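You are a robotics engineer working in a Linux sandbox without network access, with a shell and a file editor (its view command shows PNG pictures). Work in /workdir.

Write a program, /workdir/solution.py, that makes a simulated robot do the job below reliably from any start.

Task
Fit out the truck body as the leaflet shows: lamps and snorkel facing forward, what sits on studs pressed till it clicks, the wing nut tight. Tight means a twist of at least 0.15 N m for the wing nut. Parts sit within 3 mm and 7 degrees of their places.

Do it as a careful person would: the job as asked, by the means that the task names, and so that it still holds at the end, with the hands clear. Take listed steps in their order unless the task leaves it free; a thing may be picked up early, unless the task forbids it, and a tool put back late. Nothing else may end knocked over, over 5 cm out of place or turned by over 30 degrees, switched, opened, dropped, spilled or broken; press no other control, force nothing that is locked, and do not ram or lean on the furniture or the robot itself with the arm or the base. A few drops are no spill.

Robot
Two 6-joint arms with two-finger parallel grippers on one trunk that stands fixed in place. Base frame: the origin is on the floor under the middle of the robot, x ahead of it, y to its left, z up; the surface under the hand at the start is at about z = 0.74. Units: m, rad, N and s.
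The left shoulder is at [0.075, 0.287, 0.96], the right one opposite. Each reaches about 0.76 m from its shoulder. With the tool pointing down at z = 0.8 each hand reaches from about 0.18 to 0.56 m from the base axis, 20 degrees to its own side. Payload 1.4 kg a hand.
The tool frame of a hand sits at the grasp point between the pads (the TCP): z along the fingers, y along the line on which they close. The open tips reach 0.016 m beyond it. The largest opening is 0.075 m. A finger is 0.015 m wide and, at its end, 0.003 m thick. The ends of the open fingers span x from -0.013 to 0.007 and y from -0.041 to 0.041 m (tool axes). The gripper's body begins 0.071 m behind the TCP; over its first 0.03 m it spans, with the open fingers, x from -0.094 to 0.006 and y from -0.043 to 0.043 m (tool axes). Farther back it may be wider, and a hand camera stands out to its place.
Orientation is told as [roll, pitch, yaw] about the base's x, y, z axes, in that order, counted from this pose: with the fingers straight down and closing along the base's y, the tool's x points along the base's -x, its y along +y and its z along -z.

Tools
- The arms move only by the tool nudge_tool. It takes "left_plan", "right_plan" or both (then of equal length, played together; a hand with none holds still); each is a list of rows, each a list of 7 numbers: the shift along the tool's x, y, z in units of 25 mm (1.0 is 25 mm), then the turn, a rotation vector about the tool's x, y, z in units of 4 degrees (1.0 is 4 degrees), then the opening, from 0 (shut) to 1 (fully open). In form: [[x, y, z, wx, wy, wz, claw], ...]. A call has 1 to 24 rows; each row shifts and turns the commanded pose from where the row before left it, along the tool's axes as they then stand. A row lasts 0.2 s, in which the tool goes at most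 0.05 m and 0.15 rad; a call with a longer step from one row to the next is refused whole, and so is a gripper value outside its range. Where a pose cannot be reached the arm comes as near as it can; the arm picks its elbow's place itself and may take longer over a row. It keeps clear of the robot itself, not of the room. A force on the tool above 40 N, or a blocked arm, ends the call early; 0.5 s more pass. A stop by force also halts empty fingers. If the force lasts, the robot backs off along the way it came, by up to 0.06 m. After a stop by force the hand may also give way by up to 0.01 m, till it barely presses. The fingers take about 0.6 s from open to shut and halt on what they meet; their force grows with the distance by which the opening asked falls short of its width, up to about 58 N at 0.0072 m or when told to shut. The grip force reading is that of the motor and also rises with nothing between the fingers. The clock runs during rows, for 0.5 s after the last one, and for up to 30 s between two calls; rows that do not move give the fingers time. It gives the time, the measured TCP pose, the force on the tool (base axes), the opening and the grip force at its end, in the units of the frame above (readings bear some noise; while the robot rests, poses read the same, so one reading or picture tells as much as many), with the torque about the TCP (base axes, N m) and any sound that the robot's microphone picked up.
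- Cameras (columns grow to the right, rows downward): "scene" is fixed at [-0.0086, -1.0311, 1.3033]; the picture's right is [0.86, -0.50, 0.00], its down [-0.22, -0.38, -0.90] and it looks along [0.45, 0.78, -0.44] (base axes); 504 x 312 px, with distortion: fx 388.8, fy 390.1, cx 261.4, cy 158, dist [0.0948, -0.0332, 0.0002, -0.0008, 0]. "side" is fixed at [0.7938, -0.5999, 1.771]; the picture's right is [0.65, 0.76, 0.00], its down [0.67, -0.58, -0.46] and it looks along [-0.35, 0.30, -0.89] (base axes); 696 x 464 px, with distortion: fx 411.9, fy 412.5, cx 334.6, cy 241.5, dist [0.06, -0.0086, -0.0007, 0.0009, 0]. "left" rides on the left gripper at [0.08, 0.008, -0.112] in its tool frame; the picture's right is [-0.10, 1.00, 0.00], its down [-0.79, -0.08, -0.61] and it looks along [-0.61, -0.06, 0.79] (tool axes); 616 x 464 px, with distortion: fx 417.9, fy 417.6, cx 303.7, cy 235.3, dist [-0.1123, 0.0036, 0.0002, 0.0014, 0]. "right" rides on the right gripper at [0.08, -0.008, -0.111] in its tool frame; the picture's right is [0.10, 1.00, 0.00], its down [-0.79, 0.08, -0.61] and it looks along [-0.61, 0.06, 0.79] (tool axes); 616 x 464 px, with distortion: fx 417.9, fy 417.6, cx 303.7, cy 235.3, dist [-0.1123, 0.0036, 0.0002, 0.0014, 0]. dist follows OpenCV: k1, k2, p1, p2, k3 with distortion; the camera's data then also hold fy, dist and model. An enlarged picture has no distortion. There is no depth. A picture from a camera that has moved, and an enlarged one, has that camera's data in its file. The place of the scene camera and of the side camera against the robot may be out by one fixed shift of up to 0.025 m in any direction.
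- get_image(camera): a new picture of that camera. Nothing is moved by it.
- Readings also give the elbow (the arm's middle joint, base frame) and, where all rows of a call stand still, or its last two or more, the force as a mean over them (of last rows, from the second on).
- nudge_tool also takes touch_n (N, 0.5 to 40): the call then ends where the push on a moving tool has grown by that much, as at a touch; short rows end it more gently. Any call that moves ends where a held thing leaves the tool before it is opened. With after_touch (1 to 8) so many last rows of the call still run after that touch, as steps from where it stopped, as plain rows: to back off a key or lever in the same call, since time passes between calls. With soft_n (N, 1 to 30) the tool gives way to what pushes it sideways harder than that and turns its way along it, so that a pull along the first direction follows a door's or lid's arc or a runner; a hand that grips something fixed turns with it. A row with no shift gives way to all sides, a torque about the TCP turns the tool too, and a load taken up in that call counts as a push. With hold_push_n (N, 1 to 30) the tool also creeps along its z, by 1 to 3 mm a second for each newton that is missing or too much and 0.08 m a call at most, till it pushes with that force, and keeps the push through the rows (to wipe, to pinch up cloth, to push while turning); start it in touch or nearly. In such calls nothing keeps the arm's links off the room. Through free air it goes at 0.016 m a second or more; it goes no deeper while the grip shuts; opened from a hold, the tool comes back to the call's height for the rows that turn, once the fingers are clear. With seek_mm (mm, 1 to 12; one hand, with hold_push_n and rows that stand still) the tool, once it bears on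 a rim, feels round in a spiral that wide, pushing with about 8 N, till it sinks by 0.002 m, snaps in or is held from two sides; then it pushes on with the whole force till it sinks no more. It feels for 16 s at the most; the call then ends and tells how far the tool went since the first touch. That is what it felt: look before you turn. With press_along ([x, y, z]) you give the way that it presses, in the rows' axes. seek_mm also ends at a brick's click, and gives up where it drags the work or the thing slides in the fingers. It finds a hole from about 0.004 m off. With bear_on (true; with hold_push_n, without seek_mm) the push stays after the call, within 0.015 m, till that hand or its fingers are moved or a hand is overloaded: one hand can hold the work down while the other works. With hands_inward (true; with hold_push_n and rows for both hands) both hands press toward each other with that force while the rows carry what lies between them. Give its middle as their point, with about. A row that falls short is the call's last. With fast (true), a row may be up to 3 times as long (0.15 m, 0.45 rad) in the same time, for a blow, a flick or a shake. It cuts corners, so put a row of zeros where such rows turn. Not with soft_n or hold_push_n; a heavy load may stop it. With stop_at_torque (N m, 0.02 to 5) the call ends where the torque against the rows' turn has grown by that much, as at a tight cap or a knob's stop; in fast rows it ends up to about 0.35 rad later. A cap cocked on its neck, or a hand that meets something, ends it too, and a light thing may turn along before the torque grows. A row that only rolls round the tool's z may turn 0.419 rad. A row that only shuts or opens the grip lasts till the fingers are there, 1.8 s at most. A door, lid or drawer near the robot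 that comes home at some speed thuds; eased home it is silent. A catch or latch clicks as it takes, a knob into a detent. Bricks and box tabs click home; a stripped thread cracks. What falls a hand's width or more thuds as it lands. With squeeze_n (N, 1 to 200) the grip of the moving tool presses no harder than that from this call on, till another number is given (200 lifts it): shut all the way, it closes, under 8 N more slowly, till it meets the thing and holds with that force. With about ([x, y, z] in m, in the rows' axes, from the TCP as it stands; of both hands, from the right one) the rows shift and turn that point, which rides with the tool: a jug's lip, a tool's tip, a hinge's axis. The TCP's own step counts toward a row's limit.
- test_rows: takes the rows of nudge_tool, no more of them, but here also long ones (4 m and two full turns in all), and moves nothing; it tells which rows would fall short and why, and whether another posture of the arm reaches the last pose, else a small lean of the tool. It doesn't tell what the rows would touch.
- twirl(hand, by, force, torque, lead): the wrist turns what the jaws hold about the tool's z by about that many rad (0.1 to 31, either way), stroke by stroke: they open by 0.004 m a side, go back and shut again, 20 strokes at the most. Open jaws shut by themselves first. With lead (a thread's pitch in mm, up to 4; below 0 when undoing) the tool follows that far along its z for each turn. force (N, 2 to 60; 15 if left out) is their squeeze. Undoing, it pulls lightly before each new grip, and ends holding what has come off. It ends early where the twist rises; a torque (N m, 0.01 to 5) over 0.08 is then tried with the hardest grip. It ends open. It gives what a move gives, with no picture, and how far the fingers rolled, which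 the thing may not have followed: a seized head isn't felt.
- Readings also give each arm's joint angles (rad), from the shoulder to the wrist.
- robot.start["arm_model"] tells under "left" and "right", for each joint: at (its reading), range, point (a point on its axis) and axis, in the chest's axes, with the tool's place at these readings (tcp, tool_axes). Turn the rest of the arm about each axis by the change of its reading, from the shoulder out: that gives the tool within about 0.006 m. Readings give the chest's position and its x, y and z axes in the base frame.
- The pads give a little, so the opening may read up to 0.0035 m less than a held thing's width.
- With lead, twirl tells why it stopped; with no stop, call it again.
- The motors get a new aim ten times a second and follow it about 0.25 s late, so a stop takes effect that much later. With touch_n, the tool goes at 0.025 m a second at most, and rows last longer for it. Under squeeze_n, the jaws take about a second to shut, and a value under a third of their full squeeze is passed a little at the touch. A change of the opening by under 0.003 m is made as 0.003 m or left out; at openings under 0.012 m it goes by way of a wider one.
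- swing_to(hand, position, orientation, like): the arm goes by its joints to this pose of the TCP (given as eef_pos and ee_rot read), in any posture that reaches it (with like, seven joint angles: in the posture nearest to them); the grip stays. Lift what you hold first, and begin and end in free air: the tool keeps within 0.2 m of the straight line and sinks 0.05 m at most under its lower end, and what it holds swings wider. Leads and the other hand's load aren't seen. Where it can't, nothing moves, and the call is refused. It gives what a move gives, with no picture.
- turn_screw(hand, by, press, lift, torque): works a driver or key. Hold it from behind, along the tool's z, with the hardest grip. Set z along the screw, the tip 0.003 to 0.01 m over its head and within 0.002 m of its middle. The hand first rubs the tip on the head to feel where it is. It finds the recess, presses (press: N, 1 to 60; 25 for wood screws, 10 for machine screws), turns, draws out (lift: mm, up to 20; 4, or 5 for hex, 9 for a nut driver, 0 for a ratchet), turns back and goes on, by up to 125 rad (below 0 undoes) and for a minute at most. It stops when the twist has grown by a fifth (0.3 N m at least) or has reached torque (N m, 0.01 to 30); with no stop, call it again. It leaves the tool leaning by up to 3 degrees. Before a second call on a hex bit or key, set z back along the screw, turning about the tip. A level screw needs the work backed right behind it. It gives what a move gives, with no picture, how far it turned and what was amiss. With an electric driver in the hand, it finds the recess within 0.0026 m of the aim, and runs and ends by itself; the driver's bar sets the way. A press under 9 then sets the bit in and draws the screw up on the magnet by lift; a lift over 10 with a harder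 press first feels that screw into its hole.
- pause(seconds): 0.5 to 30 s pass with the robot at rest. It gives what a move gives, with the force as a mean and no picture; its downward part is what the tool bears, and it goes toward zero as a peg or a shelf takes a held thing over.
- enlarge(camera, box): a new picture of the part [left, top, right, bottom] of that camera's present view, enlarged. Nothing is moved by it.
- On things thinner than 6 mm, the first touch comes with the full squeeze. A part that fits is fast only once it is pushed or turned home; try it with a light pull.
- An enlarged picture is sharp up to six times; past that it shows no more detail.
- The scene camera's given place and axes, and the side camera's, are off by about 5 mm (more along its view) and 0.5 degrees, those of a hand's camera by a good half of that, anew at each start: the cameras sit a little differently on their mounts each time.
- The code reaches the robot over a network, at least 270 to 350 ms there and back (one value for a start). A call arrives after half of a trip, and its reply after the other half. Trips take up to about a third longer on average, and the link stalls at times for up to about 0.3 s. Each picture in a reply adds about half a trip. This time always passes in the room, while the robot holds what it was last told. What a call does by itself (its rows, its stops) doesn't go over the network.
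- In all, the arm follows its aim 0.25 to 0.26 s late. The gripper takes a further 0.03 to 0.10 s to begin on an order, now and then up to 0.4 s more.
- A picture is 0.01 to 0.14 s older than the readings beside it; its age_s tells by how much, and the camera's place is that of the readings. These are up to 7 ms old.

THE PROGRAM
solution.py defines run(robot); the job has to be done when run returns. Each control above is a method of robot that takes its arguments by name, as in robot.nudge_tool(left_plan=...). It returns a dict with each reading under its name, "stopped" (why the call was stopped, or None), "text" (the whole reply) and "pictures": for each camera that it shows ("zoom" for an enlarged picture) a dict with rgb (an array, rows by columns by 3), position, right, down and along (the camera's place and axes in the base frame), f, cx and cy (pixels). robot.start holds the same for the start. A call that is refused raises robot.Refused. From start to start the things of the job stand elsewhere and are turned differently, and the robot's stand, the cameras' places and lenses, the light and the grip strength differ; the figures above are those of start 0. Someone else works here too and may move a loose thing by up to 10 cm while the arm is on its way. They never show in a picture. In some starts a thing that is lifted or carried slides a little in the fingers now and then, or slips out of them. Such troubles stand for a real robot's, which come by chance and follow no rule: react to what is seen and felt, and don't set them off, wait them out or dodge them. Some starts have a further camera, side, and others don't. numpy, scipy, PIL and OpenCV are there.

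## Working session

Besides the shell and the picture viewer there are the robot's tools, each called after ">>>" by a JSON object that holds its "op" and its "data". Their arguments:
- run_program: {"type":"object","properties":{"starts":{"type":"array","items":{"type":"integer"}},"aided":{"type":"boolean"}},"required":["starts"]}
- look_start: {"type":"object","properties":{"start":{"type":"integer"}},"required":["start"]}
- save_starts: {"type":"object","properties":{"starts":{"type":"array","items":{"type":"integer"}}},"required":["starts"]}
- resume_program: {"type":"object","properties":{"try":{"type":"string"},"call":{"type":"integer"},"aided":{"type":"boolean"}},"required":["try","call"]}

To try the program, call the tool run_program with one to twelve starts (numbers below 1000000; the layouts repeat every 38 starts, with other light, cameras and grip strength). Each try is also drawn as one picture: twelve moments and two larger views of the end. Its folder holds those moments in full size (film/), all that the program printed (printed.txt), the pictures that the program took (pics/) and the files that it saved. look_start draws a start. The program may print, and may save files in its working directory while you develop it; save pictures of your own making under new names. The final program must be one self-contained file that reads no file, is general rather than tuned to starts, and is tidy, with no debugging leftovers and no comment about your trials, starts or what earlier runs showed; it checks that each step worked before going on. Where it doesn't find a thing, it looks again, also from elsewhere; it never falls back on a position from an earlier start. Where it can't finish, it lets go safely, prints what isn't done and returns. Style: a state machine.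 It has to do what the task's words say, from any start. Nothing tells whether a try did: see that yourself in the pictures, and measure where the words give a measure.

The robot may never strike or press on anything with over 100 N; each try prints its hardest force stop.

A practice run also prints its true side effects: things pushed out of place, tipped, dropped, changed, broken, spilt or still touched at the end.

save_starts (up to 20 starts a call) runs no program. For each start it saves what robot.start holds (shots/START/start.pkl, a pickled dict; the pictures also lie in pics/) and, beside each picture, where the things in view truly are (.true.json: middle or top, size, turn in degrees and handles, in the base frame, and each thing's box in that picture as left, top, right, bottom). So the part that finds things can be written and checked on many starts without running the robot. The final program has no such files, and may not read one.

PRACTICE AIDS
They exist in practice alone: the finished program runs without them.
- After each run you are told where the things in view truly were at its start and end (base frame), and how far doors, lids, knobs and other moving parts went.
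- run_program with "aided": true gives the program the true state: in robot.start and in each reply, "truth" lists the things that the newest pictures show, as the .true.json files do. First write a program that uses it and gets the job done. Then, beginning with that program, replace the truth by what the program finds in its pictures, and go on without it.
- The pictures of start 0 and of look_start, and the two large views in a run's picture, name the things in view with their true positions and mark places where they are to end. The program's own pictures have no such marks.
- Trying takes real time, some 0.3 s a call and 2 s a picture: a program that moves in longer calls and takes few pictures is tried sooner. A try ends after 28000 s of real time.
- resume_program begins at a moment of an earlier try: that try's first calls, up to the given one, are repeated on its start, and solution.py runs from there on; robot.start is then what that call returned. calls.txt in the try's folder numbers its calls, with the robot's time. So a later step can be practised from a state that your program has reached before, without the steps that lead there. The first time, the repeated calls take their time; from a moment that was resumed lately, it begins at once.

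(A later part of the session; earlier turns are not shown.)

View /workdir/tmp/a.png

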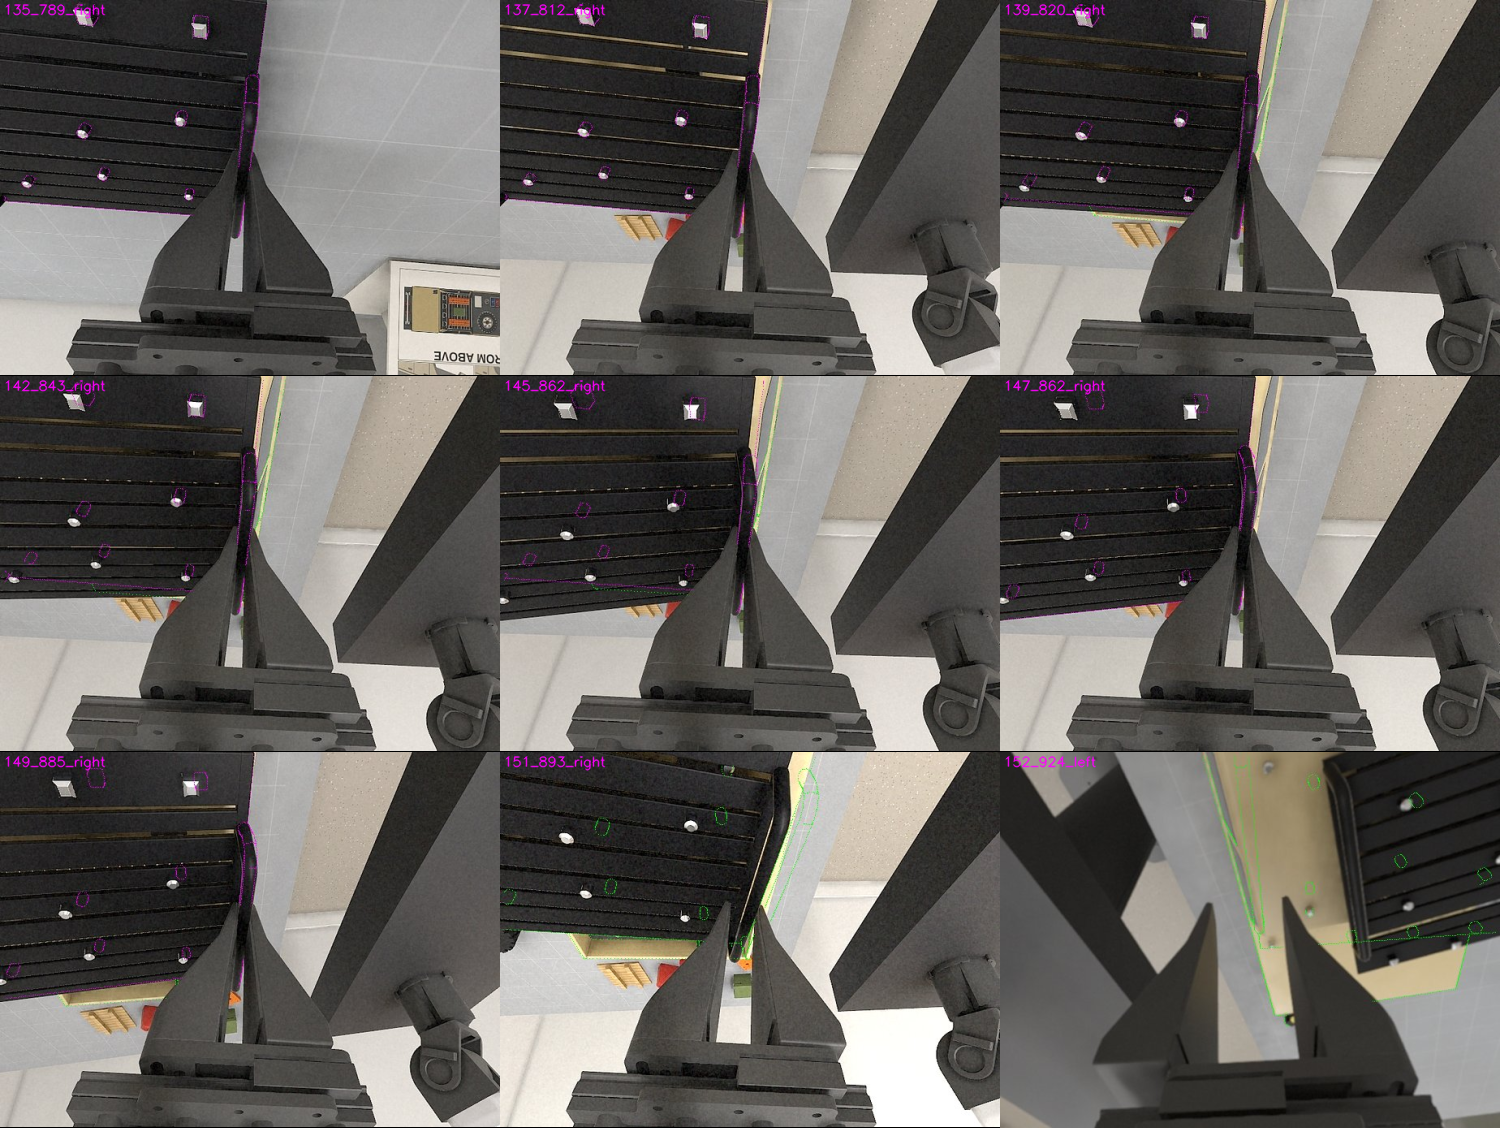

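```bash
cd /workdir && cat src/h_survey.py
```

```text
# ---------------------------------------------------------------- finding things

# paints by which things are noticed: the kinds that show each, how high it lies (mm), and its least and most area (mm2)
SIGNS = {
    'orange': (('board',), 19, 700, 4500), 'green': (('case',), 20, 500, 4500), 'blue': (('water can',), 25, 160, 2600),
    'teal': (('cooler',), 15, 80, 2600), 'yellow': (('lamp',), 14, 55, 420), 'brass': (('nut',), 7, 40, 750),
    'red': (('fuel can', 'winch', 'extinguisher'), 20, 40, 2600), 'white': (('tyre', 'cooler'), 33, 550, 2600),
    'black': (('rack', 'tyre', 'snorkel'), 12, 320, 30000), 'steel': (('bull bar',), 20, 800, 16000),
    'wood': (('pallet',), 8, 2000, 7000),
}
FAINT = ('board', 'bull bar', 'extinguisher', 'rack')  # their edges never match a picture very well
WORKSPACE = np.array([(0.14, -0.85), (0.86, 0.75)])
NEEDED = collections.Counter([name for name, _, _ in JOB] + ['truck', 'pallet'])
CELLS = np.mgrid[0.18:0.8:0.05, -0.75:0.6:0.05, TABLE_Z + 0.01:1:1].reshape(3, -1).T
PALLET_Z = TABLE_Z + 12 * MM
FINGERS_BAND = 0.27  # how far down a hand camera's rays may point before the hand crowds its picture


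def coverage(view, scene, index):
    """How much the pixels that a shape of a scene would cover speak for it: their mean, and their area."""
    shape, place = scene[index]
    corners = view.pixels(carry(place, shape.corners))
    low, high = corners.min(0).clip(0, view.size - 1), corners.max(0).clip(0, view.size - 1)
    pixels = low + (high - low) * (np.indices((36, 36)).reshape(2, -1).T + 0.5) / 36
    _, which, _, paint, _ = cast(scene, view.rays(pixels))
    own = which == index
    if not own.any():
        return 0.0, 0.0
    tones = tone(view.colours(pixels[own]))
    odds = (likeness(tones, paint[own]) + 0.03) / np.maximum(likeness(tones, 0), 0.1)
    return np.log(odds).mean(), own.mean() * (high - low).prod() * (carry(place, shape.middle)[2] / view.focus[0]) ** 2


def rate(view, scene, index, spread):
    """Fits a shape of a scene to a view: how much speaks for it in all, the match, and how much its paints do."""
    match = Match(view, scene, index, spread, search(view, scene, index, spread)[0])
    likely, area = coverage(view, [*scene[:index], (scene[index][0], match.place), *scene[index + 1:]], index)
    return likely * area + 0.01 * (match.quality - 0.35) * match.length, match, likely


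def closeness(points, spots, reach):
    return np.exp(-0.5 * (cdist(points[:, :2], np.reshape(spots, (-1, 3))[:, :2]) / reach) ** 2).sum(1)


def glints(view):
    """Where sharp streaks without colour lie, as polished tubes make them, filled in."""
    streaks = cv2.GaussianBlur(sum(view.sharpness), (0, 0), 2) > 1.0
    return cv2.dilate(streaks.astype(np.uint8), np.ones((7, 7), np.uint8)) > 0


class Surveyor:
    """Takes pictures and brings the world up to date with them."""

    def __init__(self, driver):
        self.driver, self.world, self.random = driver, driver.world, driver.random
        self.hints, self.hinted = [], []  # kinds and places that are worth another look, and those that have had one
        self.overdue = collections.Counter()  # how many searches in a row have missed each kind

    def read(self, view, things, strict=None, least=GLIMPSE):
        """Looks for known things in a view, the biggest first, and tells which are there. One of them may have to match better."""
        eye = inv(view.camera.pose @ view.offset)
        sizes = {}
        for thing in things:
            middle = carry(eye, thing.middle)
            size = thing.solid.radius / max(middle[2], 0.02)
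            if middle[2] > -thing.solid.radius and view.holds(view.pixels(middle), -1.5 * size * view.focus[0]):
                sizes[thing] = size
        return {thing: self.world.see(view, thing, least if thing is strict else GLIMPSE) for thing in sorted(sizes, key=sizes.get, reverse=True)}

    def look(self, camera, things, around=None, radius=0.0, *strict):
        view = self.driver.picture(camera, around, radius)
        if view is None:
            return {}
        if camera.parent is not None and around is None:
            self.world.see_fingers(view)
        if camera.parent is not None and (around is None or radius > 0.06):
            self.world.see_grid(view)
        seen = self.read(view, things, *strict)
        snap(self.world, view, things)  # dev
        return seen

    def has_shifted(self, truck, suspect):
        """Has the fixed cameras confirm the truck's pose. If they do not, or if it is suspect anyway, they find it anew."""
        def shown():
            views = [self.driver.picture(camera, truck.middle, truck.solid.radius) for camera in self.world.cameras.values() if camera.parent is None]
            [snap(self.world, view, [truck]) for view in views]  # dev
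            return any([view and self.world.see(view, truck, 0.35) for view in views])
        if not suspect and shown():
            return False
        self.world.doubt(truck, lying_spread(truck.solid, truck.pose, 20, 5, 0.01))
        if not shown():
            raise Astray(truck)
        return True

    def check_facing(self, camera, thing):
        """Weighs what a camera shows of which way round a thing is that looks much the same from behind."""
        view, index = self.driver.picture(camera, thing.middle, 1.5 * thing.solid.radius), self.world.things.index(thing)
        if view is not None:
            scene, spread = self.world.scene(camera.pose @ view.offset), self.world.spread_between(camera, thing) + spread_of(1, 3)
            ahead, about = (rate(view, [*scene[:index], (thing.solid, scene[index][1] @ turn), *scene[index + 1:]], index, spread)[0] for turn in spins(2))
            thing.faith += (ahead - about) / max(ahead, about, 500 * MM ** 2)
            log('   faces', thing.name, ahead * 1e3, about * 1e3, thing.faith, truly(thing))  # dev
        if thing.faith < -0.04:
            thing.faith = -thing.faith
            self.world.relabel(thing, spins(2)[1])
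            raise Trouble(f'the {thing.name} faces the other way')

    def taken(self, view):
        """The pixels of a view that the hands, the robot's stand and known things account for; a missing board may lie on the pallet."""
        eye = view.camera.pose @ view.offset
        scene = self.world.scene(eye)
        if view.taken[0] != len(scene):
            coarse = np.stack(np.meshgrid(np.arange(1.5, view.size[0], 4), np.arange(1.5, view.size[1], 4)), -1)
            _, which, _, paint, _ = cast(scene, view.rays(coarse.reshape(-1, 2)))
            hits = ((which >= 0) & ((paint != PAINT_INDEX['wood']) | ('board' not in self.missing()))).reshape(coarse.shape[:2]).astype(np.uint8)
            if view.camera.parent is not None:
                hits[view.rays(coarse)[..., 1] > FINGERS_BAND] = 1
            view.taken = len(scene), cv2.dilate(cv2.resize(hits, tuple(view.size), interpolation=cv2.INTER_NEAREST), np.ones((9, 9), np.uint8))
        return view.taken[1]

    def spots(self, view, paint, height, least, most):
        """Places where a paint shows and nothing known accounts for it."""
        eye = view.camera.pose @ view.offset
        mask = glints(view) if paint == 'steel' else view.like(PAINT_INDEX[paint]) > np.maximum(0.25, view.like(0))
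        mask = mask.astype(np.uint8)
        if paint != 'steel':
            mask = cv2.morphologyEx(mask, cv2.MORPH_OPEN, np.ones((3, 3), np.uint8))
        mask &= 1 - self.taken(view)
        _, _, sizes, centres = cv2.connectedComponentsWithStats(cv2.morphologyEx(mask, cv2.MORPH_CLOSE, np.ones((5, 5), np.uint8)))
        level = inv(eye) @ shift(Z * (TABLE_Z + height * MM))
        rays = view.rays(centres[1:])
        points = on_plane(level, rays) + Z * (TABLE_Z + height * MM)
        areas = sizes[1:, 4] * rays[:, 2] ** 3 * (norm(points - eye[:3, 3], axis=1) / view.focus[0] / MM) ** 2
        good = (areas > least) & (areas < most) & (points[:, :2] > WORKSPACE[0]).all(1) & (points[:, :2] < WORKSPACE[1]).all(1)
        return points[good][np.argsort(-areas[good])]

    def attitudes(self, name):
        """The ways in which a kind of thing may lie, and by how many degrees it may lean from them: more ways the longer it has been lost."""
        kind = KINDS[name]
        if name == 'truck' or not any(thing.name == name for thing in self.world.lost):
            return kind.rests, kind.wobble
        if self.overdue[name] < 2:
            return kind.lies, kind.wobble
        return [rot_of(axis * side * 30 * DEG) @ lie for lie in kind.lies for axis in (X, Y) for side in SIDES] + kind.lies, 10

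    def identify(self, view, names, spot, height=TABLE_Z):
        """The likeliest of some kinds near a spot, with its pose; None if the likeness is too poor to be sure."""
        eye = view.camera.pose @ view.offset
        keep_case('identify', self.world, view, names=names, spot=spot, height=height)  # dev
        scene, trials, best = self.world.scene(eye) + [None], [], None
        blur = self.world.spread_between(None, view.camera)
        for name in names:
            kind, (rests, wobble) = KINDS[name], self.attitudes(name)
            step = (15 if kind.solid.radius > 0.04 else 22.5) * DEG
            for rest, yaw in [(rest, yaw) for rest in rests for yaw in np.arange(0, 2 * np.pi / (kind.folds if abs(rest[2, 2]) > 0.9 else 1) - 1e-6, step)]:
                middle = carry(resting(kind.solid, rest, spot, height), kind.solid.middle)
                along_ray = spot + (spot - eye[:3, 3]) * (middle[2] - spot[2]) / (spot[2] - eye[2, 3])
                place = resting(kind.solid, rot_z(yaw) @ rest, along_ray, height)
                scene[-1] = (kind.solid, inv(eye) @ place)
                spread = lying_spread(kind.solid, place, 3 + (0.3 if name == 'bull bar' else 0.17) * kind.solid.radius / MM, 8, wobble)
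                guess, score = search(view, scene, len(scene) - 1, spread, effort=0.4)
                trials.append((score, name, guess))
        trials.sort(key=lambda trial: -trial[0])
        for name in names:
            kind = KINDS[name]
            for _, _, guess in [trial for trial in trials if trial[1] == name][:6]:
                scene[-1] = (kind.solid, guess)
                change = adjoint(inv(view.offset @ guess))
                spread = lying_spread(kind.solid, eye @ guess, 4, 6, self.attitudes(name)[1]) + change @ blur @ change.T
                worth, match, likely = rate(view, scene, len(scene) - 1, spread)
                if match.length > 1.5 * kind.solid.radius and (best is None or worth > best[0]):
                    best = worth, name, eye @ match.place, match.quality, likely
        if best is None:
            return None
        _, name, place, quality, likely = best
        solid = KINDS[name].solid
        points = carry(inv(eye) @ place, solid.balls[:, :3])
        shown = (view.holds(view.pixels(points)) & (cast(scene[:-1], unit(points))[0] > norm(points, axis=1))).mean()
        room = clearance(placed(place, solid.balls), [(thing.solid, thing.pose) for thing in self.world.things] + [STAND], 0)
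        log('  identify', view.camera.name, names, spot, name, 'q', quality, 'l', likely, 'shown', shown, 'room', room / MM, carry(place, solid.middle))  # dev
        _LOG['identify'] = name, place, quality, likely, shown, room  # dev
        if name == 'truck':
            return (name, place) if likely > 0 and quality > 0.42 and shown > 0.3 else None
        if likely > 0 and room > -0.003 and quality > 0.58:
            middle = carry(place, solid.middle)
            trusted = name in FAINT or any(name == hint and norm(middle - there) < 0.012 for hint, there in self.hinted)
            least = max(0.58 + 0.05 * (room < 0.008) + 0.4 * max(0.75 - shown, 0), 0 if trusted else 0.66)
            if shown > {'rack': 0.7, 'snorkel': 0.9}.get(name, 0.5) and quality > least:
                return name, place
            self.hints.append((name, middle))

    def enter(self, view, name, place, height=TABLE_Z):
        """Adds a thing that a view shows to the world."""
        thing = self.world.admit(name, place)
        thing.faith = 0
        if self.overdue.pop(name, 0) > 1 and gap(place, settled(thing.kind, place, height))[1] > 6 * DEG:
            self.world.put(thing, None, place, spread_of(5, 5))
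        else:
            self.world.lay(thing, view.camera, height, 10 if name in ('truck', 'leaflet') else 3)
        if name != 'leaflet':
            self.world.see(view, thing, 0.3)
        return thing

    def find_truck(self, view):
        for spot in self.spots(view, 'tan', 85, 12000, 200000)[:2]:
            found = self.identify(view, ('truck',), spot)
            if found:
                return self.enter(view, *found)

    def find_leaflet(self, view):
        """The leaflet stands behind the truck; it is known by its dense print on white."""
        light = view.tones[..., 0]
        busy = cv2.blur(np.abs(light - cv2.blur(light, (3, 3))), (7, 7)) > 0.012
        paper = cv2.dilate(((light > PAINT_TONES[0, 0] + 0.1) & (np.abs(view.tones[..., 1:]).max(-1) < 0.05)).astype(np.uint8), np.ones((7, 7)))
        printed = (busy * paper).astype(np.float32)
        across, up = np.mgrid[-1.2:1.21:0.1, -0.14:1.15:0.08].reshape(2, -1)
        points, inside = MM * np.c_[149 * up, 212 * across, 260 * up], (np.abs(across) < 1.01) & (up > 0) & (up < 1)
        eye, random = view.camera.pose @ view.offset, np.random.default_rng(0)
        open_to_view = 1 - self.taken(view).astype(np.float32)
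        trials, scale = np.c_[self.world.named('truck')[0].middle[None, :2] + (0.22, 0), 0], np.array([0.08, 0.12, 0.12])
        for _ in range(7):
            trials = (trials[:, None] + scale * random.normal(size=(len(trials), 1500 // len(trials), 3))).reshape(-1, 3)
            places = poses(turns(2, trials[:, 2]), np.c_[trials[:, :2], np.full(len(trials), TABLE_Z)])
            pixels = view.pixels(placed(inv(eye) @ places, np.c_[points, 0 * up])[..., :3]).astype(np.float32)
            votes = cv2.remap((printed - 0.45) * open_to_view, pixels, None, cv2.INTER_NEAREST)
            scores = votes @ np.where(inside, 1, -0.6) / inside.sum() - 0.1 * trials[:, 2] ** 2
            trials, scale = trials[np.argsort(-scores)[:15]], 0.6 * scale
        log('  leaflet', trials[0], scores.max())  # dev
        if scores.max() > 0.15:
            self.enter(view, 'leaflet', places[scores.argmax()])

    def missing(self):
        return [name for name, count in NEEDED.items() if len(self.world.named(name)) < count]

    def discover(self, view):
        """Looks closely at each spot in a view that may be a missing thing."""
        if 'truck' in self.missing() and not self.find_truck(view):
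            return
        fallen = [thing.name for thing in self.world.lost if thing.name in ('lamp', 'winch')]
        for paint, (names, *limits) in [*SIGNS.items(), ('black', (fallen, 10, 150, 1200))]:
            tried = []
            while set(names) & set(self.missing()) and len(tried) < 5:
                spots = [spot for spot in self.spots(view, paint, *limits) if all(norm(spot - old) > 0.012 for old in tried)]
                if not spots:
                    break
                tried.append(spots[0])
                wanted = [name for name in names if name in self.missing()]
                close = self.driver.picture(view.camera, spots[0], 0.015 + 1.3 * max(KINDS[name].solid.radius for name in wanted))
                on_pallet = paint == 'orange' and all(norm(pallet.middle - spots[0]) < 0.045 for pallet in self.world.named('pallet'))
                height = PALLET_Z if on_pallet else TABLE_Z
                found = self.identify(close, names, spots[0], height)
                if found and found[0] in wanted:
                    self.enter(close, *found, height)
                snap(self.world, close)  # dev
        boards = self.world.named('board')
        if 'pallet' in self.missing() and len(boards) == 2:
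            self.enter(view, 'pallet', pose(boards[0].pose[:3, :3], np.r_[(boards[0].middle + boards[1].middle)[:2] / 2, TABLE_Z]))

    def sights(self, arm, postures, points):
        """For each posture, how well the hand's camera would show each of some points, 0 to 1."""
        camera = self.world.cameras[arm.hand]
        eyes = arm.tool(postures) @ camera.local
        local = (points - eyes[:, None, :3, 3]) @ eyes[:, :3, :3]
        pixels, distance = camera.pixels(local), norm(local, axis=-1)
        shown = (local[..., 2] > 0.05) & ((pixels > 45) & (pixels < camera.size - 45)).all(-1) & (unit(local)[..., 1] < FINGERS_BAND - 0.05)
        hand = [(PALM, inv(camera.local))] + [(shape, inv(camera.local) @ shift(side * Y * (arm.width / 2 - 0.004))) for shape, side in zip(FINGERS, SIDES)]
        shown[shown] = (cast(hand, unit(local[shown]))[1] < 0) & (cast(hand, unit(local[shown]) + 0.07 * Y)[1] < 0)
        rows, columns = np.nonzero(shown)
        rising = unit(eyes[rows, :3, 3] - points[columns])
        ray = points[columns, None] + rising[:, None] * np.arange(0.012, 0.25, 0.025)[:, None]
        big = [(thing.solid, thing.pose) for thing in self.world.things if thing.name in ('truck', 'leaflet')] + self.world.obstacles()[-1:]
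        shown[rows, columns] = (clearance(np.concatenate([ray, 0 * ray[..., :1]], -1), big, 0, 0.005) > 0.004) & (rising[:, 2] > 0.5)
        return shown * np.clip(0.45 / distance, 0, 1)

    def vantage(self, arm, points, weights):
        """A posture high over the table from which the hand's camera shows the most of some points, and how well it does."""
        swivel, out, height, lean, roll = self.random.uniform((-1.3, 0.12, 0.96, -0.6, -2), (1.3, 0.55, 1.12, 0.5, 2), (400, 5)).T
        spots = SHOULDERS[arm.hand] * (1, 1, 0) + np.c_[out * np.cos(swivel), out * np.sin(swivel), height]
        postures, margins = arm.posture(poses(turns(2, swivel) @ turns(1, lean) @ DOWN @ turns(2, roll), spots))
        postures = postures[(margins > 0.08) & (np.abs(spots[:, 1]) < 0.7) & (spots[:, 1] * SHOULDERS[arm.hand][1] > -0.02)]
        postures = postures[self.driver.room(arm, postures, hand_balls(OPEN), self.world.obstacles(arm), False) > 0.039]
        sights = self.sights(arm, postures, points)
        best = (sights @ weights / (3 + norm(postures - arm.q, axis=1))).argmax()
        return postures[best], sights[best]

    def scan(self, points, weights, most):
        """Takes the hands' cameras round to show some points till nothing is missing."""
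        for _ in range(most):
            weights = weights + 4 * closeness(points, [spot for name, spot in self.hints if name in self.missing()], 0.04).clip(None, 1)
            self.hinted, self.hints = self.hinted + self.hints, []
            if not self.missing() or weights.max() < 0.1:
                return
            options = [(arm, *self.vantage(arm, points, weights)) for arm in self.world.arms.values() if arm.held is None]
            arm, posture, sight = max(options, key=lambda option: option[2] @ weights)
            log('scan', arm.hand, posture, sight @ weights, weights.sum(), self.missing())  # dev
            weights = weights * (1 - 0.85 * sight)
            try:
                self.driver.travel(arm, posture)
            except Trouble as trouble:
                log('  trouble', trouble)  # dev
                continue
            self.take_in(self.driver.picture(self.world.cameras[arm.hand]))
            if 'truck' in self.missing() or not self.world.named('leaflet'):
                self.overview()

    def take_in(self, view):
        self.world.see_fingers(view)
        self.world.see_grid(view)
        self.read(view, self.world.things)
        self.discover(view)
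        snap(self.world, view)  # dev

    def overview(self):
        """Looks for the truck and the leaflet with the fixed cameras."""
        for camera in self.world.cameras.values():
            if camera.parent is None:
                view = self.driver.picture(camera)
                if self.world.named('truck'):
                    self.world.see(view, self.world.named('truck')[0])
                if (self.world.named('truck') or self.find_truck(view)) and not self.world.named('leaflet'):
                    self.find_leaflet(view)
                snap(self.world, view)  # dev

    def search(self):
        """Looks for what is missing, first of all round the places where things were lost."""
        if 'truck' in self.missing():
            self.overview()
        self.scan(CELLS, 0.15 + 3 * closeness(CELLS, [thing.middle for thing in self.world.lost], 0.08), 12)
        self.overdue.update(self.missing())

    def survey(self):
        self.overview()
        for hand in HANDS:
            self.take_in(self.driver.picture(self.world.cameras[hand]))
        self.scan(CELLS, np.exp(-0.5 * (((CELLS[:, :2] - (0.3, -0.1)) / (0.27, 0.5)) ** 2).sum(1)), 24)
```

```bash
cd /workdir && cat src/c_vision.py
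```

```text
# ---------------------------------------------------------------- seeing

# paint: its colour when the table is mid grey, and how widely its lightness and its hue vary
PAINTS = {
    'table': ((140, 140, 140), 0.30, 0.030), 'tan': ((195, 165, 104), 0.40, 0.045), 'black': ((24, 24, 24), 0.42, 0.050),
    'glass': ((34, 40, 42), 0.50, 0.060), 'slate': ((58, 58, 60), 0.40, 0.035), 'bumper': ((76, 76, 78), 0.35, 0.035),
    'grey': ((85, 85, 85), 0.40, 0.035), 'steel': ((160, 160, 158), 0.60, 0.080), 'iron': ((60, 60, 60), 0.70, 0.060),
    'grille': ((45, 45, 45), 0.80, 0.060), 'white': ((205, 203, 195), 0.25, 0.035), 'hub': ((90, 90, 88), 0.90, 0.040),
    'yellow': ((220, 195, 70), 0.25, 0.100), 'orange': ((205, 100, 40), 0.40, 0.090), 'hole': ((60, 35, 18), 0.60, 0.200),
    'green': ((78, 92, 48), 0.45, 0.060), 'red': ((160, 36, 26), 0.50, 0.130), 'blue': ((24, 55, 135), 0.50, 0.110),
    'teal': ((36, 100, 92), 0.50, 0.110), 'brass': ((150, 112, 34), 0.55, 0.100), 'wood': ((135, 105, 62), 0.45, 0.060),
    'finger': ((42, 42, 41), 0.50, 0.040), 'shade': ((8, 8, 8), 0.35, 0.050),
}
PAINT_INDEX = {name: k for k, name in enumerate(PAINTS)}


def tone(rgb):
    """Log lightness and two hue coordinates."""
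    total = rgb[..., 0] + rgb[..., 1] + rgb[..., 2] + 45
    return np.stack([np.log(total), (rgb[..., 0] - rgb[..., 1]) / total, (rgb[..., 1] - rgb[..., 2]) / total], -1)


PAINT_TONES = tone(np.array([paint[0] for paint in PAINTS.values()], np.float32))
PAINT_SPREADS = np.array([(light, hue, hue) for _, light, hue in PAINTS.values()], np.float32)


def likeness(tones, paint):
    """How well tones go with a paint, 0 to 1."""
    miss = (tones - PAINT_TONES[paint]) / PAINT_SPREADS[paint]
    odds = 1 + (miss[..., 0] ** 2 + miss[..., 1] ** 2 + miss[..., 2] ** 2) / 6
    return 1 / (odds * odds * odds)


def camera_pose(picture):
    u, _, v = np.linalg.svd(np.c_[picture['right'], picture['down'], picture['along']])
    return pose(u @ v, picture['position'])


class View:
    """A picture without distortion or colour cast."""

    def __init__(self, picture, gain=None):
        self.focus = np.array([picture['f'], picture.get('fy', picture['f'])], float)
        self.centre = np.array([picture['cx'], picture['cy']], float) - 0.5
        rgb = np.asarray(picture['rgb'], np.float32)
        self.size = np.array(rgb.shape[1::-1])
        self.picture = picture  # dev
        self.matrix = np.array([[self.focus[0], 0, self.centre[0]], [0, self.focus[1], self.centre[1]], [0, 0, 1]])
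        if 'dist' in picture:
            maps = cv2.initUndistortRectifyMap(self.matrix, np.array(picture['dist'], float), None, self.matrix, tuple(self.size), cv2.CV_32FC1)
            rgb = cv2.remap(rgb, *maps, cv2.INTER_CUBIC, borderMode=cv2.BORDER_REPLICATE).clip(0, 255)
        self.gain, self.rgb, self.taken = self.balance(rgb) if gain is None else gain, rgb, (0, None)
        self.brighten(self.gain)

    def brighten(self, factor):
        self.rgb = self.rgb * np.float32(factor)
        self.soft = cv2.GaussianBlur(self.rgb, (0, 0), 0.7)
        self.tones, self.likes = tone(self.soft), {}

    @staticmethod
    def balance(rgb):
        pixels = rgb[::4, ::4].reshape(-1, 3)
        tones = tone(pixels)
        grey = (np.abs(tones[:, 1:]).max(1) < 0.05) & (pixels[:, 1] > 85) & (pixels[:, 1] < 215)
        return 140 / np.median(pixels[grey], axis=0) if grey.mean() > 0.03 else np.ones(3)

    def pixels(self, points):
        return points[..., :2] / np.maximum(points[..., 2:], 1e-3) * self.focus + self.centre

    def rays(self, pixels):
        flat = (pixels - self.centre) / self.focus
        return unit(np.concatenate([flat, np.ones_like(flat[..., :1])], -1))

    def holds(self, pixels, border=3):
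        return ((pixels >= border) & (pixels <= self.size - 1 - border)).all(-1)

    def like(self, paint):
        if paint not in self.likes:
            self.likes[paint] = likeness(self.tones, paint)
        return self.likes[paint]

    def rather(self, paint, other):
        """How much more each pixel goes with one paint than with another, 0 to 1."""
        if ('rather', paint, other) not in self.likes:
            self.likes['rather', paint, other] = self.like(paint) / (self.like(paint) + self.like(other) + 0.05)
        return self.likes['rather', paint, other]

    def sharpness(self):
        """How sharply a light, colourless part of the picture changes in each of six directions, 0 to 1."""
        light = cv2.GaussianBlur(np.log(self.rgb + 15), (0, 0), 1.0)
        light -= cv2.GaussianBlur(light, (0, 0), 4)
        dx, dy = cv2.Sobel(light, cv2.CV_32F, 1, 0) / 8, cv2.Sobel(light, cv2.CV_32F, 0, 1) / 8
        xx, xy, yy = (dx * dx).mean(-1), (dx * dy).mean(-1), (dy * dy).mean(-1)
        pale = (self.tones[..., 0] > PAINT_TONES[0, 0] - 0.75) & (np.abs(self.tones[..., 1:]).max(-1) < 0.06)
        strength = cv2.erode(pale.astype(np.float32), np.ones((5, 5))) * (xx + yy) / (xx + yy + 0.025 ** 2)
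        return [strength * (0.5 + ((xx - yy) / 2 * np.cos(a) + xy * np.sin(a)) / (xx + yy + 1e-9)).astype(np.float32) ** 2
                for a in np.arange(6) * np.pi / 3]

    def sharp(self, way, width):
        key = way, round(np.log(width) * 3)
        if key not in self.likes:
            self.likes[key] = cv2.GaussianBlur(self.sharpness[way], (0, 0), 0.7 * width) * (1 + 0.12 * width)
        return self.likes[key]

    def colours(self, pixels):
        grid = pixels.reshape(len(pixels), -1, 2).astype(np.float32)
        return cv2.remap(self.soft, grid, None, cv2.INTER_LINEAR, borderMode=cv2.BORDER_REPLICATE).reshape(*pixels.shape[:-1], 3)


def cast(scene, rays):
    """First hits of camera rays in a list of (shape, pose in the camera): distance, which shape, piece, paint, normal."""
    count = len(rays)
    depth, which, piece = np.full(count, np.inf), np.full(count, -1), np.full(count, -1)
    paint, normal = np.zeros(count, int), np.zeros((count, 3))
    for k, (shape, place) in enumerate(scene):
        middle = carry(place, shape.middle)
        along = rays @ middle
        near = np.flatnonzero((middle @ middle - along ** 2 < shape.radius ** 2) & (along > -shape.radius))
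        if len(near):
            far, part, face = shape.cast(-place[:3, 3] @ place[:3, :3], rays[near] @ place[:3, :3])
            hit = far < depth[near]
            near = near[hit]
            depth[near], which[near], piece[near], normal[near] = far[hit], k, part[hit], face[hit] @ place[:3, :3].T
            paint[near] = np.array([PAINT_INDEX[name] for name in shape.paints])[part[hit]]
    return depth, which, piece, paint, normal


def pixel_slopes(view, place, points, normals):
    seen = carry(place, points)
    scaled = normals * view.focus / seen[:, 2:]
    push = np.c_[scaled, -(scaled * seen[:, :2]).sum(1) / seen[:, 2]] @ place[:3, :3]
    return np.c_[push, np.cross(points, push)]


class Outline:
    """Points along the edges of one shape of a scene that the camera should see, with the paints to both sides."""

    def __init__(self, view, scene, index, most=400):
        shape, place = scene[index]
        eye = -place[:3, 3] @ place[:3, :3]
        ends = shape.corners[shape.ends]
        facing = (shape.sides * (eye - ends[:, :1])).sum(2) > 0
        edges = np.flatnonzero((facing[:, 0] != facing[:, 1]) | (facing.all(1) & shape.crease))
        seen = carry(place, ends[edges])
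        lengths = norm(seen[:, 1] - seen[:, 0], axis=1) * view.focus[0] / np.maximum(seen[..., 2].mean(1), 0.05)
        total = np.r_[0, np.cumsum(lengths)]
        spots = np.arange(1, total[-1], max(2.0, total[-1] / 20000))
        row = np.searchsorted(total, spots) - 1
        share = (spots - total[row]) / lengths[row]
        points = seen[row, 0] + share[:, None] * (seen[row, 1] - seen[row, 0])
        keep = np.flatnonzero((points[:, 2] > 0.02) & view.holds(view.pixels(points), 5))
        self.spacing = 2.0 * max(1, len(keep) // (most * (2 + len(shape.hulls) // 20)))
        keep = keep[::int(self.spacing / 2)]
        row, share, points = row[keep], share[keep], points[keep]
        edge, pixels = edges[row], view.pixels(points)
        along = view.pixels(points + 1e-4 * unit(seen[row, 1] - seen[row, 0])) - pixels
        normals = unit(np.c_[along[:, 1], -along[:, 0]])
        outward = view.pixels(points + 1e-4 * shape.sides[edge].sum(1) @ place[:3, :3].T) - pixels
        normals *= np.where((normals * outward).sum(1) < 0, -1, 1)[:, None]
        rays = view.rays(np.vstack([pixels - 0.3 * normals, pixels + 1.5 * normals]))
        depth, which, piece, paint, face = (np.reshape(value, (2, len(keep)) + value.shape[1:]) for value in cast(scene, rays))
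        distance = norm(points, axis=1)
        own = (which[0] == index) & (piece[0] == shape.piece[edge]) & (depth[0] > distance - 0.012)
        flush = (paint[0] == paint[1]) & ((face[0] * face[1]).sum(1) > 0.9) & (np.abs(depth[1] - distance) < 0.003)
        hidden = (depth[1] < distance - 0.004) & ((which[1] != index) | (paint[1] != paint[0]) & (depth[1] < distance - 0.012))
        keep = np.flatnonzero(own & ~flush & ~hidden)
        self.edge, self.share, self.pixels, self.normals = edge[keep], share[keep], pixels[keep], normals[keep]
        self.points = carry(inv(place), points[keep])
        self.inner, self.outer = paint[0, keep], paint[1, keep]
        self.piece, self.open = shape.piece[self.edge], which[1, keep] < 0
        spread = np.hypot(PAINT_SPREADS[self.inner], PAINT_SPREADS[self.outer])
        self.contrast = np.clip(norm((PAINT_TONES[self.inner] - PAINT_TONES[self.outer]) / spread, axis=1) / 1.5, 0.25, 1)

    def __len__(self):
        return len(self.edge)

    def slopes(self, view, place):
        """Pixels along the normals, and their change with a small step of the shape in its own axes."""
        moved = ((view.pixels(carry(place, self.points)) - self.pixels) * self.normals).sum(1)
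        return moved, pixel_slopes(view, place, self.points, self.normals)

    def evidence(self, near, inside, outside, which=slice(None)):
        """How much the colours right at a spot and a little to both sides speak for each point's edge."""
        inner, outer = self.inner[which, None], self.outer[which, None]
        jump = norm(near[1] - near[0], axis=-1) / (12 + 0.035 * (near[0] + near[1]).sum(-1))
        inside, outside = tone(inside), tone(outside)
        right = (likeness(inside, inner) + 0.02) * (likeness(outside, outer) + 0.12)
        wrong = (likeness(outside, inner) + 0.02) * (likeness(inside, outer) + 0.12)
        return jump ** 2 / (jump ** 2 + 0.12) * np.sqrt(right) * np.minimum(1, 2 * right / (right + wrong)), jump

    def candidates(self, view, reach, count=3):
        """The likeliest edges along each normal: their offsets in pixels and their weights."""
        steps = np.arange(-reach - 3, reach + 4)
        spots = self.pixels[:, None] + steps[:, None] * self.normals[:, None]
        along = np.c_[-self.normals[:, 1], self.normals[:, 0]][:, None]
        colours = (view.colours(spots) + view.colours(spots + along) + view.colours(spots - along)) / 3
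        width = len(steps)
        score, _ = self.evidence((colours[:, 2:-4], colours[:, 4:-2]), colours[:, 1:-5], colours[:, 5:-1])
        rise = norm(colours[:, 2:] - colours[:, :-2], axis=-1)
        before, at, after = (rise[:, k:width - 6 + k] for k in (1, 2, 3))
        score = score * (at >= before) * (at > after) * view.holds(spots[:, 3:-3])
        best = np.argsort(-score, axis=1)[:, :count]
        exact = steps[3:-3] + 0.5 * (after - before) / np.maximum(2 * at - before - after, 1e-3)
        return np.take_along_axis(exact.clip(-reach - 1, reach + 1), best, 1), np.take_along_axis(score, best, 1)

    def contrasts(self, view, places, width, most=120):
        """For many poses at once: how far the paints lie on their proper sides of the outline, -1 to 1."""
        picked = np.flatnonzero(self.inner != self.outer)
        picked = picked[::max(1, len(picked) // most)]
        points, total = np.c_[self.points[picked], np.ones(len(picked))].astype(np.float32), np.zeros(len(places))
        x, y, z = (points @ row.T for row in np.einsum('ij,njk->ink', view.matrix, places[:, :3]).astype(np.float32))
        x, y, contrast = x / np.maximum(z, 1e-3, out=z), y / z, self.contrast[picked].astype(np.float32)
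        alike = (self.inner[picked] == PAINT_INDEX['steel']) & (self.contrast[picked] < 0.4)
        ways = np.round(np.arctan2(self.normals[picked, 1], self.normals[picked, 0]) * 6 / np.pi).astype(int) % 6
        for way in set(ways[alike]):
            rows = np.flatnonzero(alike & (ways == way))
            total += contrast[rows] @ cv2.remap(view.sharp(way, width), x[rows], y[rows], cv2.INTER_NEAREST)
        for inner, outer in set(zip(self.inner[picked[~alike]], self.outer[picked[~alike]])):
            rows = np.flatnonzero((self.inner[picked] == inner) & (self.outer[picked] == outer))
            dx, dy = np.float32(width * self.normals[picked[rows]].T[..., None])
            inside, outside = (cv2.remap(view.rather(inner, outer), x[rows] + side * dx, y[rows] + side * dy, cv2.INTER_NEAREST,
                                         borderMode=cv2.BORDER_REPLICATE) for side in (-1, 1))
            total += contrast[rows] @ (inside - outside)
        return total / max(contrast.sum(), 1)


def poses_of(steps):
    matrices = np.tile(np.eye(4), (len(steps), 1, 1))
    matrices[:, :3, :3], matrices[:, :3, 3] = Rotation.from_rotvec(steps[:, 3:]).as_matrix(), steps[:, :3]
    return matrices


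def root(covariance):
    values, vectors = np.linalg.eigh(covariance)
    return vectors * np.sqrt(values.clip(0))


def search(view, scene, index, spread, effort=1.0):
    """The pose within a given spread (a covariance in the shape's axes) at which its paints show best, and its score."""
    shape, place = scene[index]
    outline = Outline(view, scene, index, 150)
    if len(outline) < 8:
        return place, 0.0
    slopes = outline.slopes(view, place)[1]
    pull, stiffness, basis = slopes.T @ slopes / len(outline), inv(spread), root(spread)
    ranges = np.sqrt(np.linalg.eigvalsh(basis.T @ pull @ basis).clip(0))
    width = np.clip(min(ranges.max(), 0.15 * shape.radius * view.focus[0] / max(carry(place, shape.middle)[2], 0.1)), 2.0, 8.0 / effort)
    random = np.random.default_rng(0)
    steps = 1.3 * random.normal(size=(int(np.clip(6 * np.maximum(1, 3 * ranges / width).prod(), 100, 8000 * effort)), 6)) @ basis.T
    steps[0] = 0
    while True:
        scores = outline.contrasts(view, place @ poses_of(steps), width)
        order = np.argsort(0.003 * (steps @ stiffness * steps).sum(1) - scores)[:12]
        if width < 1.8 / effort:
            return place @ pose_of(steps[order[0]]), scores[order[0]]
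        jitter = random.normal(size=(12, 20, 6)) @ root(inv(stiffness + 4 * pull / width ** 2)).T
        jitter[:, 0] = 0
        steps, width = (steps[order, None] + jitter).reshape(-1, 6), width * 0.8


class Match:
    """The pose of one shape of a scene that fits the edges in a view, starting from a guess."""

    def __init__(self, view, scene, index, spread, guess=None, reaches=(7, 4, 3)):
        shape, expected = scene[index]
        self.place = expected if guess is None else guess
        self.quality, self.length, self.surprise = 0.0, 0.0, 0.0
        stiffness, scene = inv(spread), list(scene)
        scale = view.focus[0] / max(carry(self.place, shape.middle)[2], 0.1)
        noise = np.hypot(0.4, 0.15 * MM * scale)
        for reach in reaches:
            scene[index] = (shape, self.place)
            self.outline = outline = Outline(view, scene, index)
            if len(outline) < 8:
                self.quality = self.length = 0.0
                return
            reach = int(reach * max(1, noise / 0.7))
            offsets, weights = outline.candidates(view, reach)
            shared = max(1.0, 4 * MM * scale / outline.spacing)
            for sigma in np.geomspace(max(reach / 2.5, 1.5 * noise), 1.5 * noise, 5):
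                moved, slopes = outline.slopes(view, self.place)
                misses = offsets - moved[:, None]
                likes = weights * np.exp(-0.5 * (misses / sigma) ** 2)
                shares = likes / (likes.sum(1, keepdims=True) + 0.08)
                self.trust = shares.sum(1) * outline.contrast / (noise ** 2 * shared)
                self.misses = (shares * misses).sum(1) / (shares.sum(1) + 1e-9)
                swell = self.trust @ slopes / (self.trust.sum() + 1 / (0.6 * noise) ** 2)  # all edges may seem to lie outward
                self.information = slopes.T * self.trust @ slopes - np.outer(swell, self.trust @ slopes)
                self.pull = slopes.T @ (self.trust * self.misses) - swell * (self.trust @ self.misses)
                back = step_of(inv(self.place) @ expected)
                step = np.linalg.solve(self.information + stiffness, self.pull + stiffness @ back)
                self.place = self.place @ pose_of(step)
                self.pull, self.misses = self.pull - self.information @ step, self.misses - slopes @ step
            self.quality = shares.sum(1) @ outline.contrast / outline.contrast.sum()
            self.length = outline.contrast.sum() * outline.spacing / scale
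            self.surprise = back @ stiffness @ back


PITCH = 0.05


def ridges(view):
    """Points on the faint bright lines that are printed on the table, and the directions across them."""
    light = cv2.GaussianBlur(view.tones[..., 0], (0, 0), 1.0)
    dx, dy, dxx, dxy, dyy = (cv2.Sobel(light, cv2.CV_32F, a, b) / scale for a, b, scale in ((1, 0, 8), (0, 1, 8), (2, 0, 4), (1, 1, 4), (0, 2, 4)))
    plain = (np.abs(view.tones[..., 1:]).max(-1) < 0.045) & (np.abs(light - PAINT_TONES[0, 0]) < 0.5) & (np.hypot(dx, dy) < 0.03)
    plain = cv2.erode(plain.astype(np.uint8), np.ones((7, 7), np.uint8), borderValue=0) > 0
    if plain.sum() < 2000:
        return np.zeros((0, 2)), np.zeros((0, 2))
    split = np.hypot((dxx - dyy) / 2, dxy)
    bend = split - (dxx + dyy) / 2
    rows, columns = np.nonzero(plain & (bend > 6 * np.median(np.abs(dxx[plain]))) & (split > 0.35 * bend))
    angle = 0.5 * np.arctan2(-2 * dxy[rows, columns], (dyy - dxx)[rows, columns])
    across = np.c_[np.cos(angle), np.sin(angle)]
    offsets = across * ((across[:, 0] * dx[rows, columns] + across[:, 1] * dy[rows, columns]) / bend[rows, columns])[:, None]
    keep = np.flatnonzero(np.abs(offsets).max(1) < 0.55)
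    keep = keep[::max(1, len(keep) // 1200)]
    return (np.c_[columns, rows] + offsets)[keep], across[keep]


def on_plane(place, rays):
    """Where camera rays meet the ground plane of a pose (or of each of many), in the axes of that pose."""
    turned, eye = rays @ place[..., :3, :3], -place[..., None, :3, 3] @ place[..., :3, :3]
    return eye - turned * eye[..., 2:] / np.minimum(turned[..., 2:], -0.02)


class GridMatch:
    """The pose of the table's printed grid in a view."""

    def __init__(self, view, expected, spread, hidden_by=()):
        self.place, self.quality, self.length = expected, 0.0, 0.0
        pixels, across = ridges(view)
        rays = view.rays(pixels)
        keep = (norm(carry(expected, on_plane(expected, rays)), axis=1) < 0.75) & (cast(hidden_by, rays)[1] < 0)
        pixels, across, rays = pixels[keep], across[keep], rays[keep]
        if len(pixels) < 60:
            return
        ways = unit(on_plane(expected, view.rays(pixels + across[:, ::-1] * (1, -1))) - on_plane(expected, rays))
        if spread[5, 5] > 0.1:
            self.place = expected = expected @ pose(rot_z(np.angle(((ways[:, 0] + 1j * ways[:, 1]) ** 4).sum()) / 4))
            ways = unit(on_plane(expected, view.rays(pixels + across[:, ::-1] * (1, -1))) - on_plane(expected, rays))
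        axes = (np.abs(ways[:, 0]) > np.abs(ways[:, 1])).astype(int)
        straight = np.abs(ways).max(1) > 0.94
        pixels, rays, axes = pixels[straight], rays[straight], axes[straight]
        if len(pixels) < 60:
            return
        self.place = self.lock(rays, axes, spread)
        stiffness, rows = inv(spread), np.arange(len(rays))
        for sigma in (4, 3, 2, 1.5, 1, 0.7, 0.7, 0.7):
            points = on_plane(self.place, rays)
            points[rows, axes] = np.round(points[rows, axes] / PITCH) * PITCH
            seen = carry(self.place, points)
            along = view.pixels(seen + 1e-4 * self.place[:3, :3].T[1 - axes]) - view.pixels(seen)
            normals = unit(along[:, ::-1] * (1, -1))
            misses = ((pixels - view.pixels(seen)) * normals).sum(1)
            slopes = pixel_slopes(view, self.place, points, normals)
            shares = np.exp(-0.5 * (misses / sigma) ** 2)
            trust = shares / (0.4 ** 2 * max(6, shares.sum() / 60))
            self.information, self.pull = slopes.T * trust @ slopes, slopes.T @ (trust * misses)
            back = step_of(inv(self.place) @ expected)
            step = np.linalg.solve(self.information + stiffness, self.pull + stiffness @ back)
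            self.place, self.pull = self.place @ pose_of(step), self.pull - self.information @ step
        self.quality, self.length, self.surprise = shares.mean(), shares.sum(), back @ stiffness @ back
        self.span = np.transpose([self.ends(points[(shares > 0.5) & (axes != axis)], axis) for axis in (0, 1)])

    @staticmethod
    def ends(points, axis):
        """From where to where several of the lines along an axis run."""
        lines = [np.sort(points[points[:, 1 - axis] == level, axis]) for level in np.unique(points[:, 1 - axis])]
        ends = np.sort([line[[5, -6]] for line in lines if len(line) > 25] + [(0, 0)] * 3, 0)
        return ends[2, 0], ends[-3, 1]

    def lock(self, rays, axes, spread):
        """Tries poses till the points fall in step with the lines; of the equal shifts it takes the likeliest."""
        some = np.arange(0, len(rays), max(1, len(rays) // 200))
        eye = shift(inv(self.place)[:3, 3] * (1, 1, 0))
        local = adjoint(inv(eye)) @ spread @ adjoint(inv(eye)).T
        scales = np.minimum(np.sqrt(np.diag(local)), (0, 0, 0.02, 0.05, 0.05, 0.05))
        random, best = np.random.default_rng(0), np.zeros(6)
        for count, share in ((500, 1.2), (150, 0.5), (100, 0.2)):
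            steps = best + np.vstack([np.zeros(6), share * scales * random.normal(size=(count, 6))])
            places = self.place @ eye @ poses_of(steps) @ inv(eye)
            waves = np.exp(2j * np.pi / PITCH * on_plane(places, rays[some])[:, np.arange(len(some)), axes[some]])
            sums = np.stack([waves[:, axes[some] == axis].sum(1) for axis in (0, 1)], 1)
            k = np.abs(sums).sum(1).argmax()
            best = steps[k]
        options = [places[k] @ shift((*(np.angle(sums[k]) / (2 * np.pi) + cells) * PITCH, 0)) for cells in itertools.product((-1, 0, 1), repeat=2)]
        steps = np.array([step_of(inv(self.place) @ option) for option in options])
        return options[(np.linalg.solve(spread, steps.T).T * steps).sum(1).argmin()]
```

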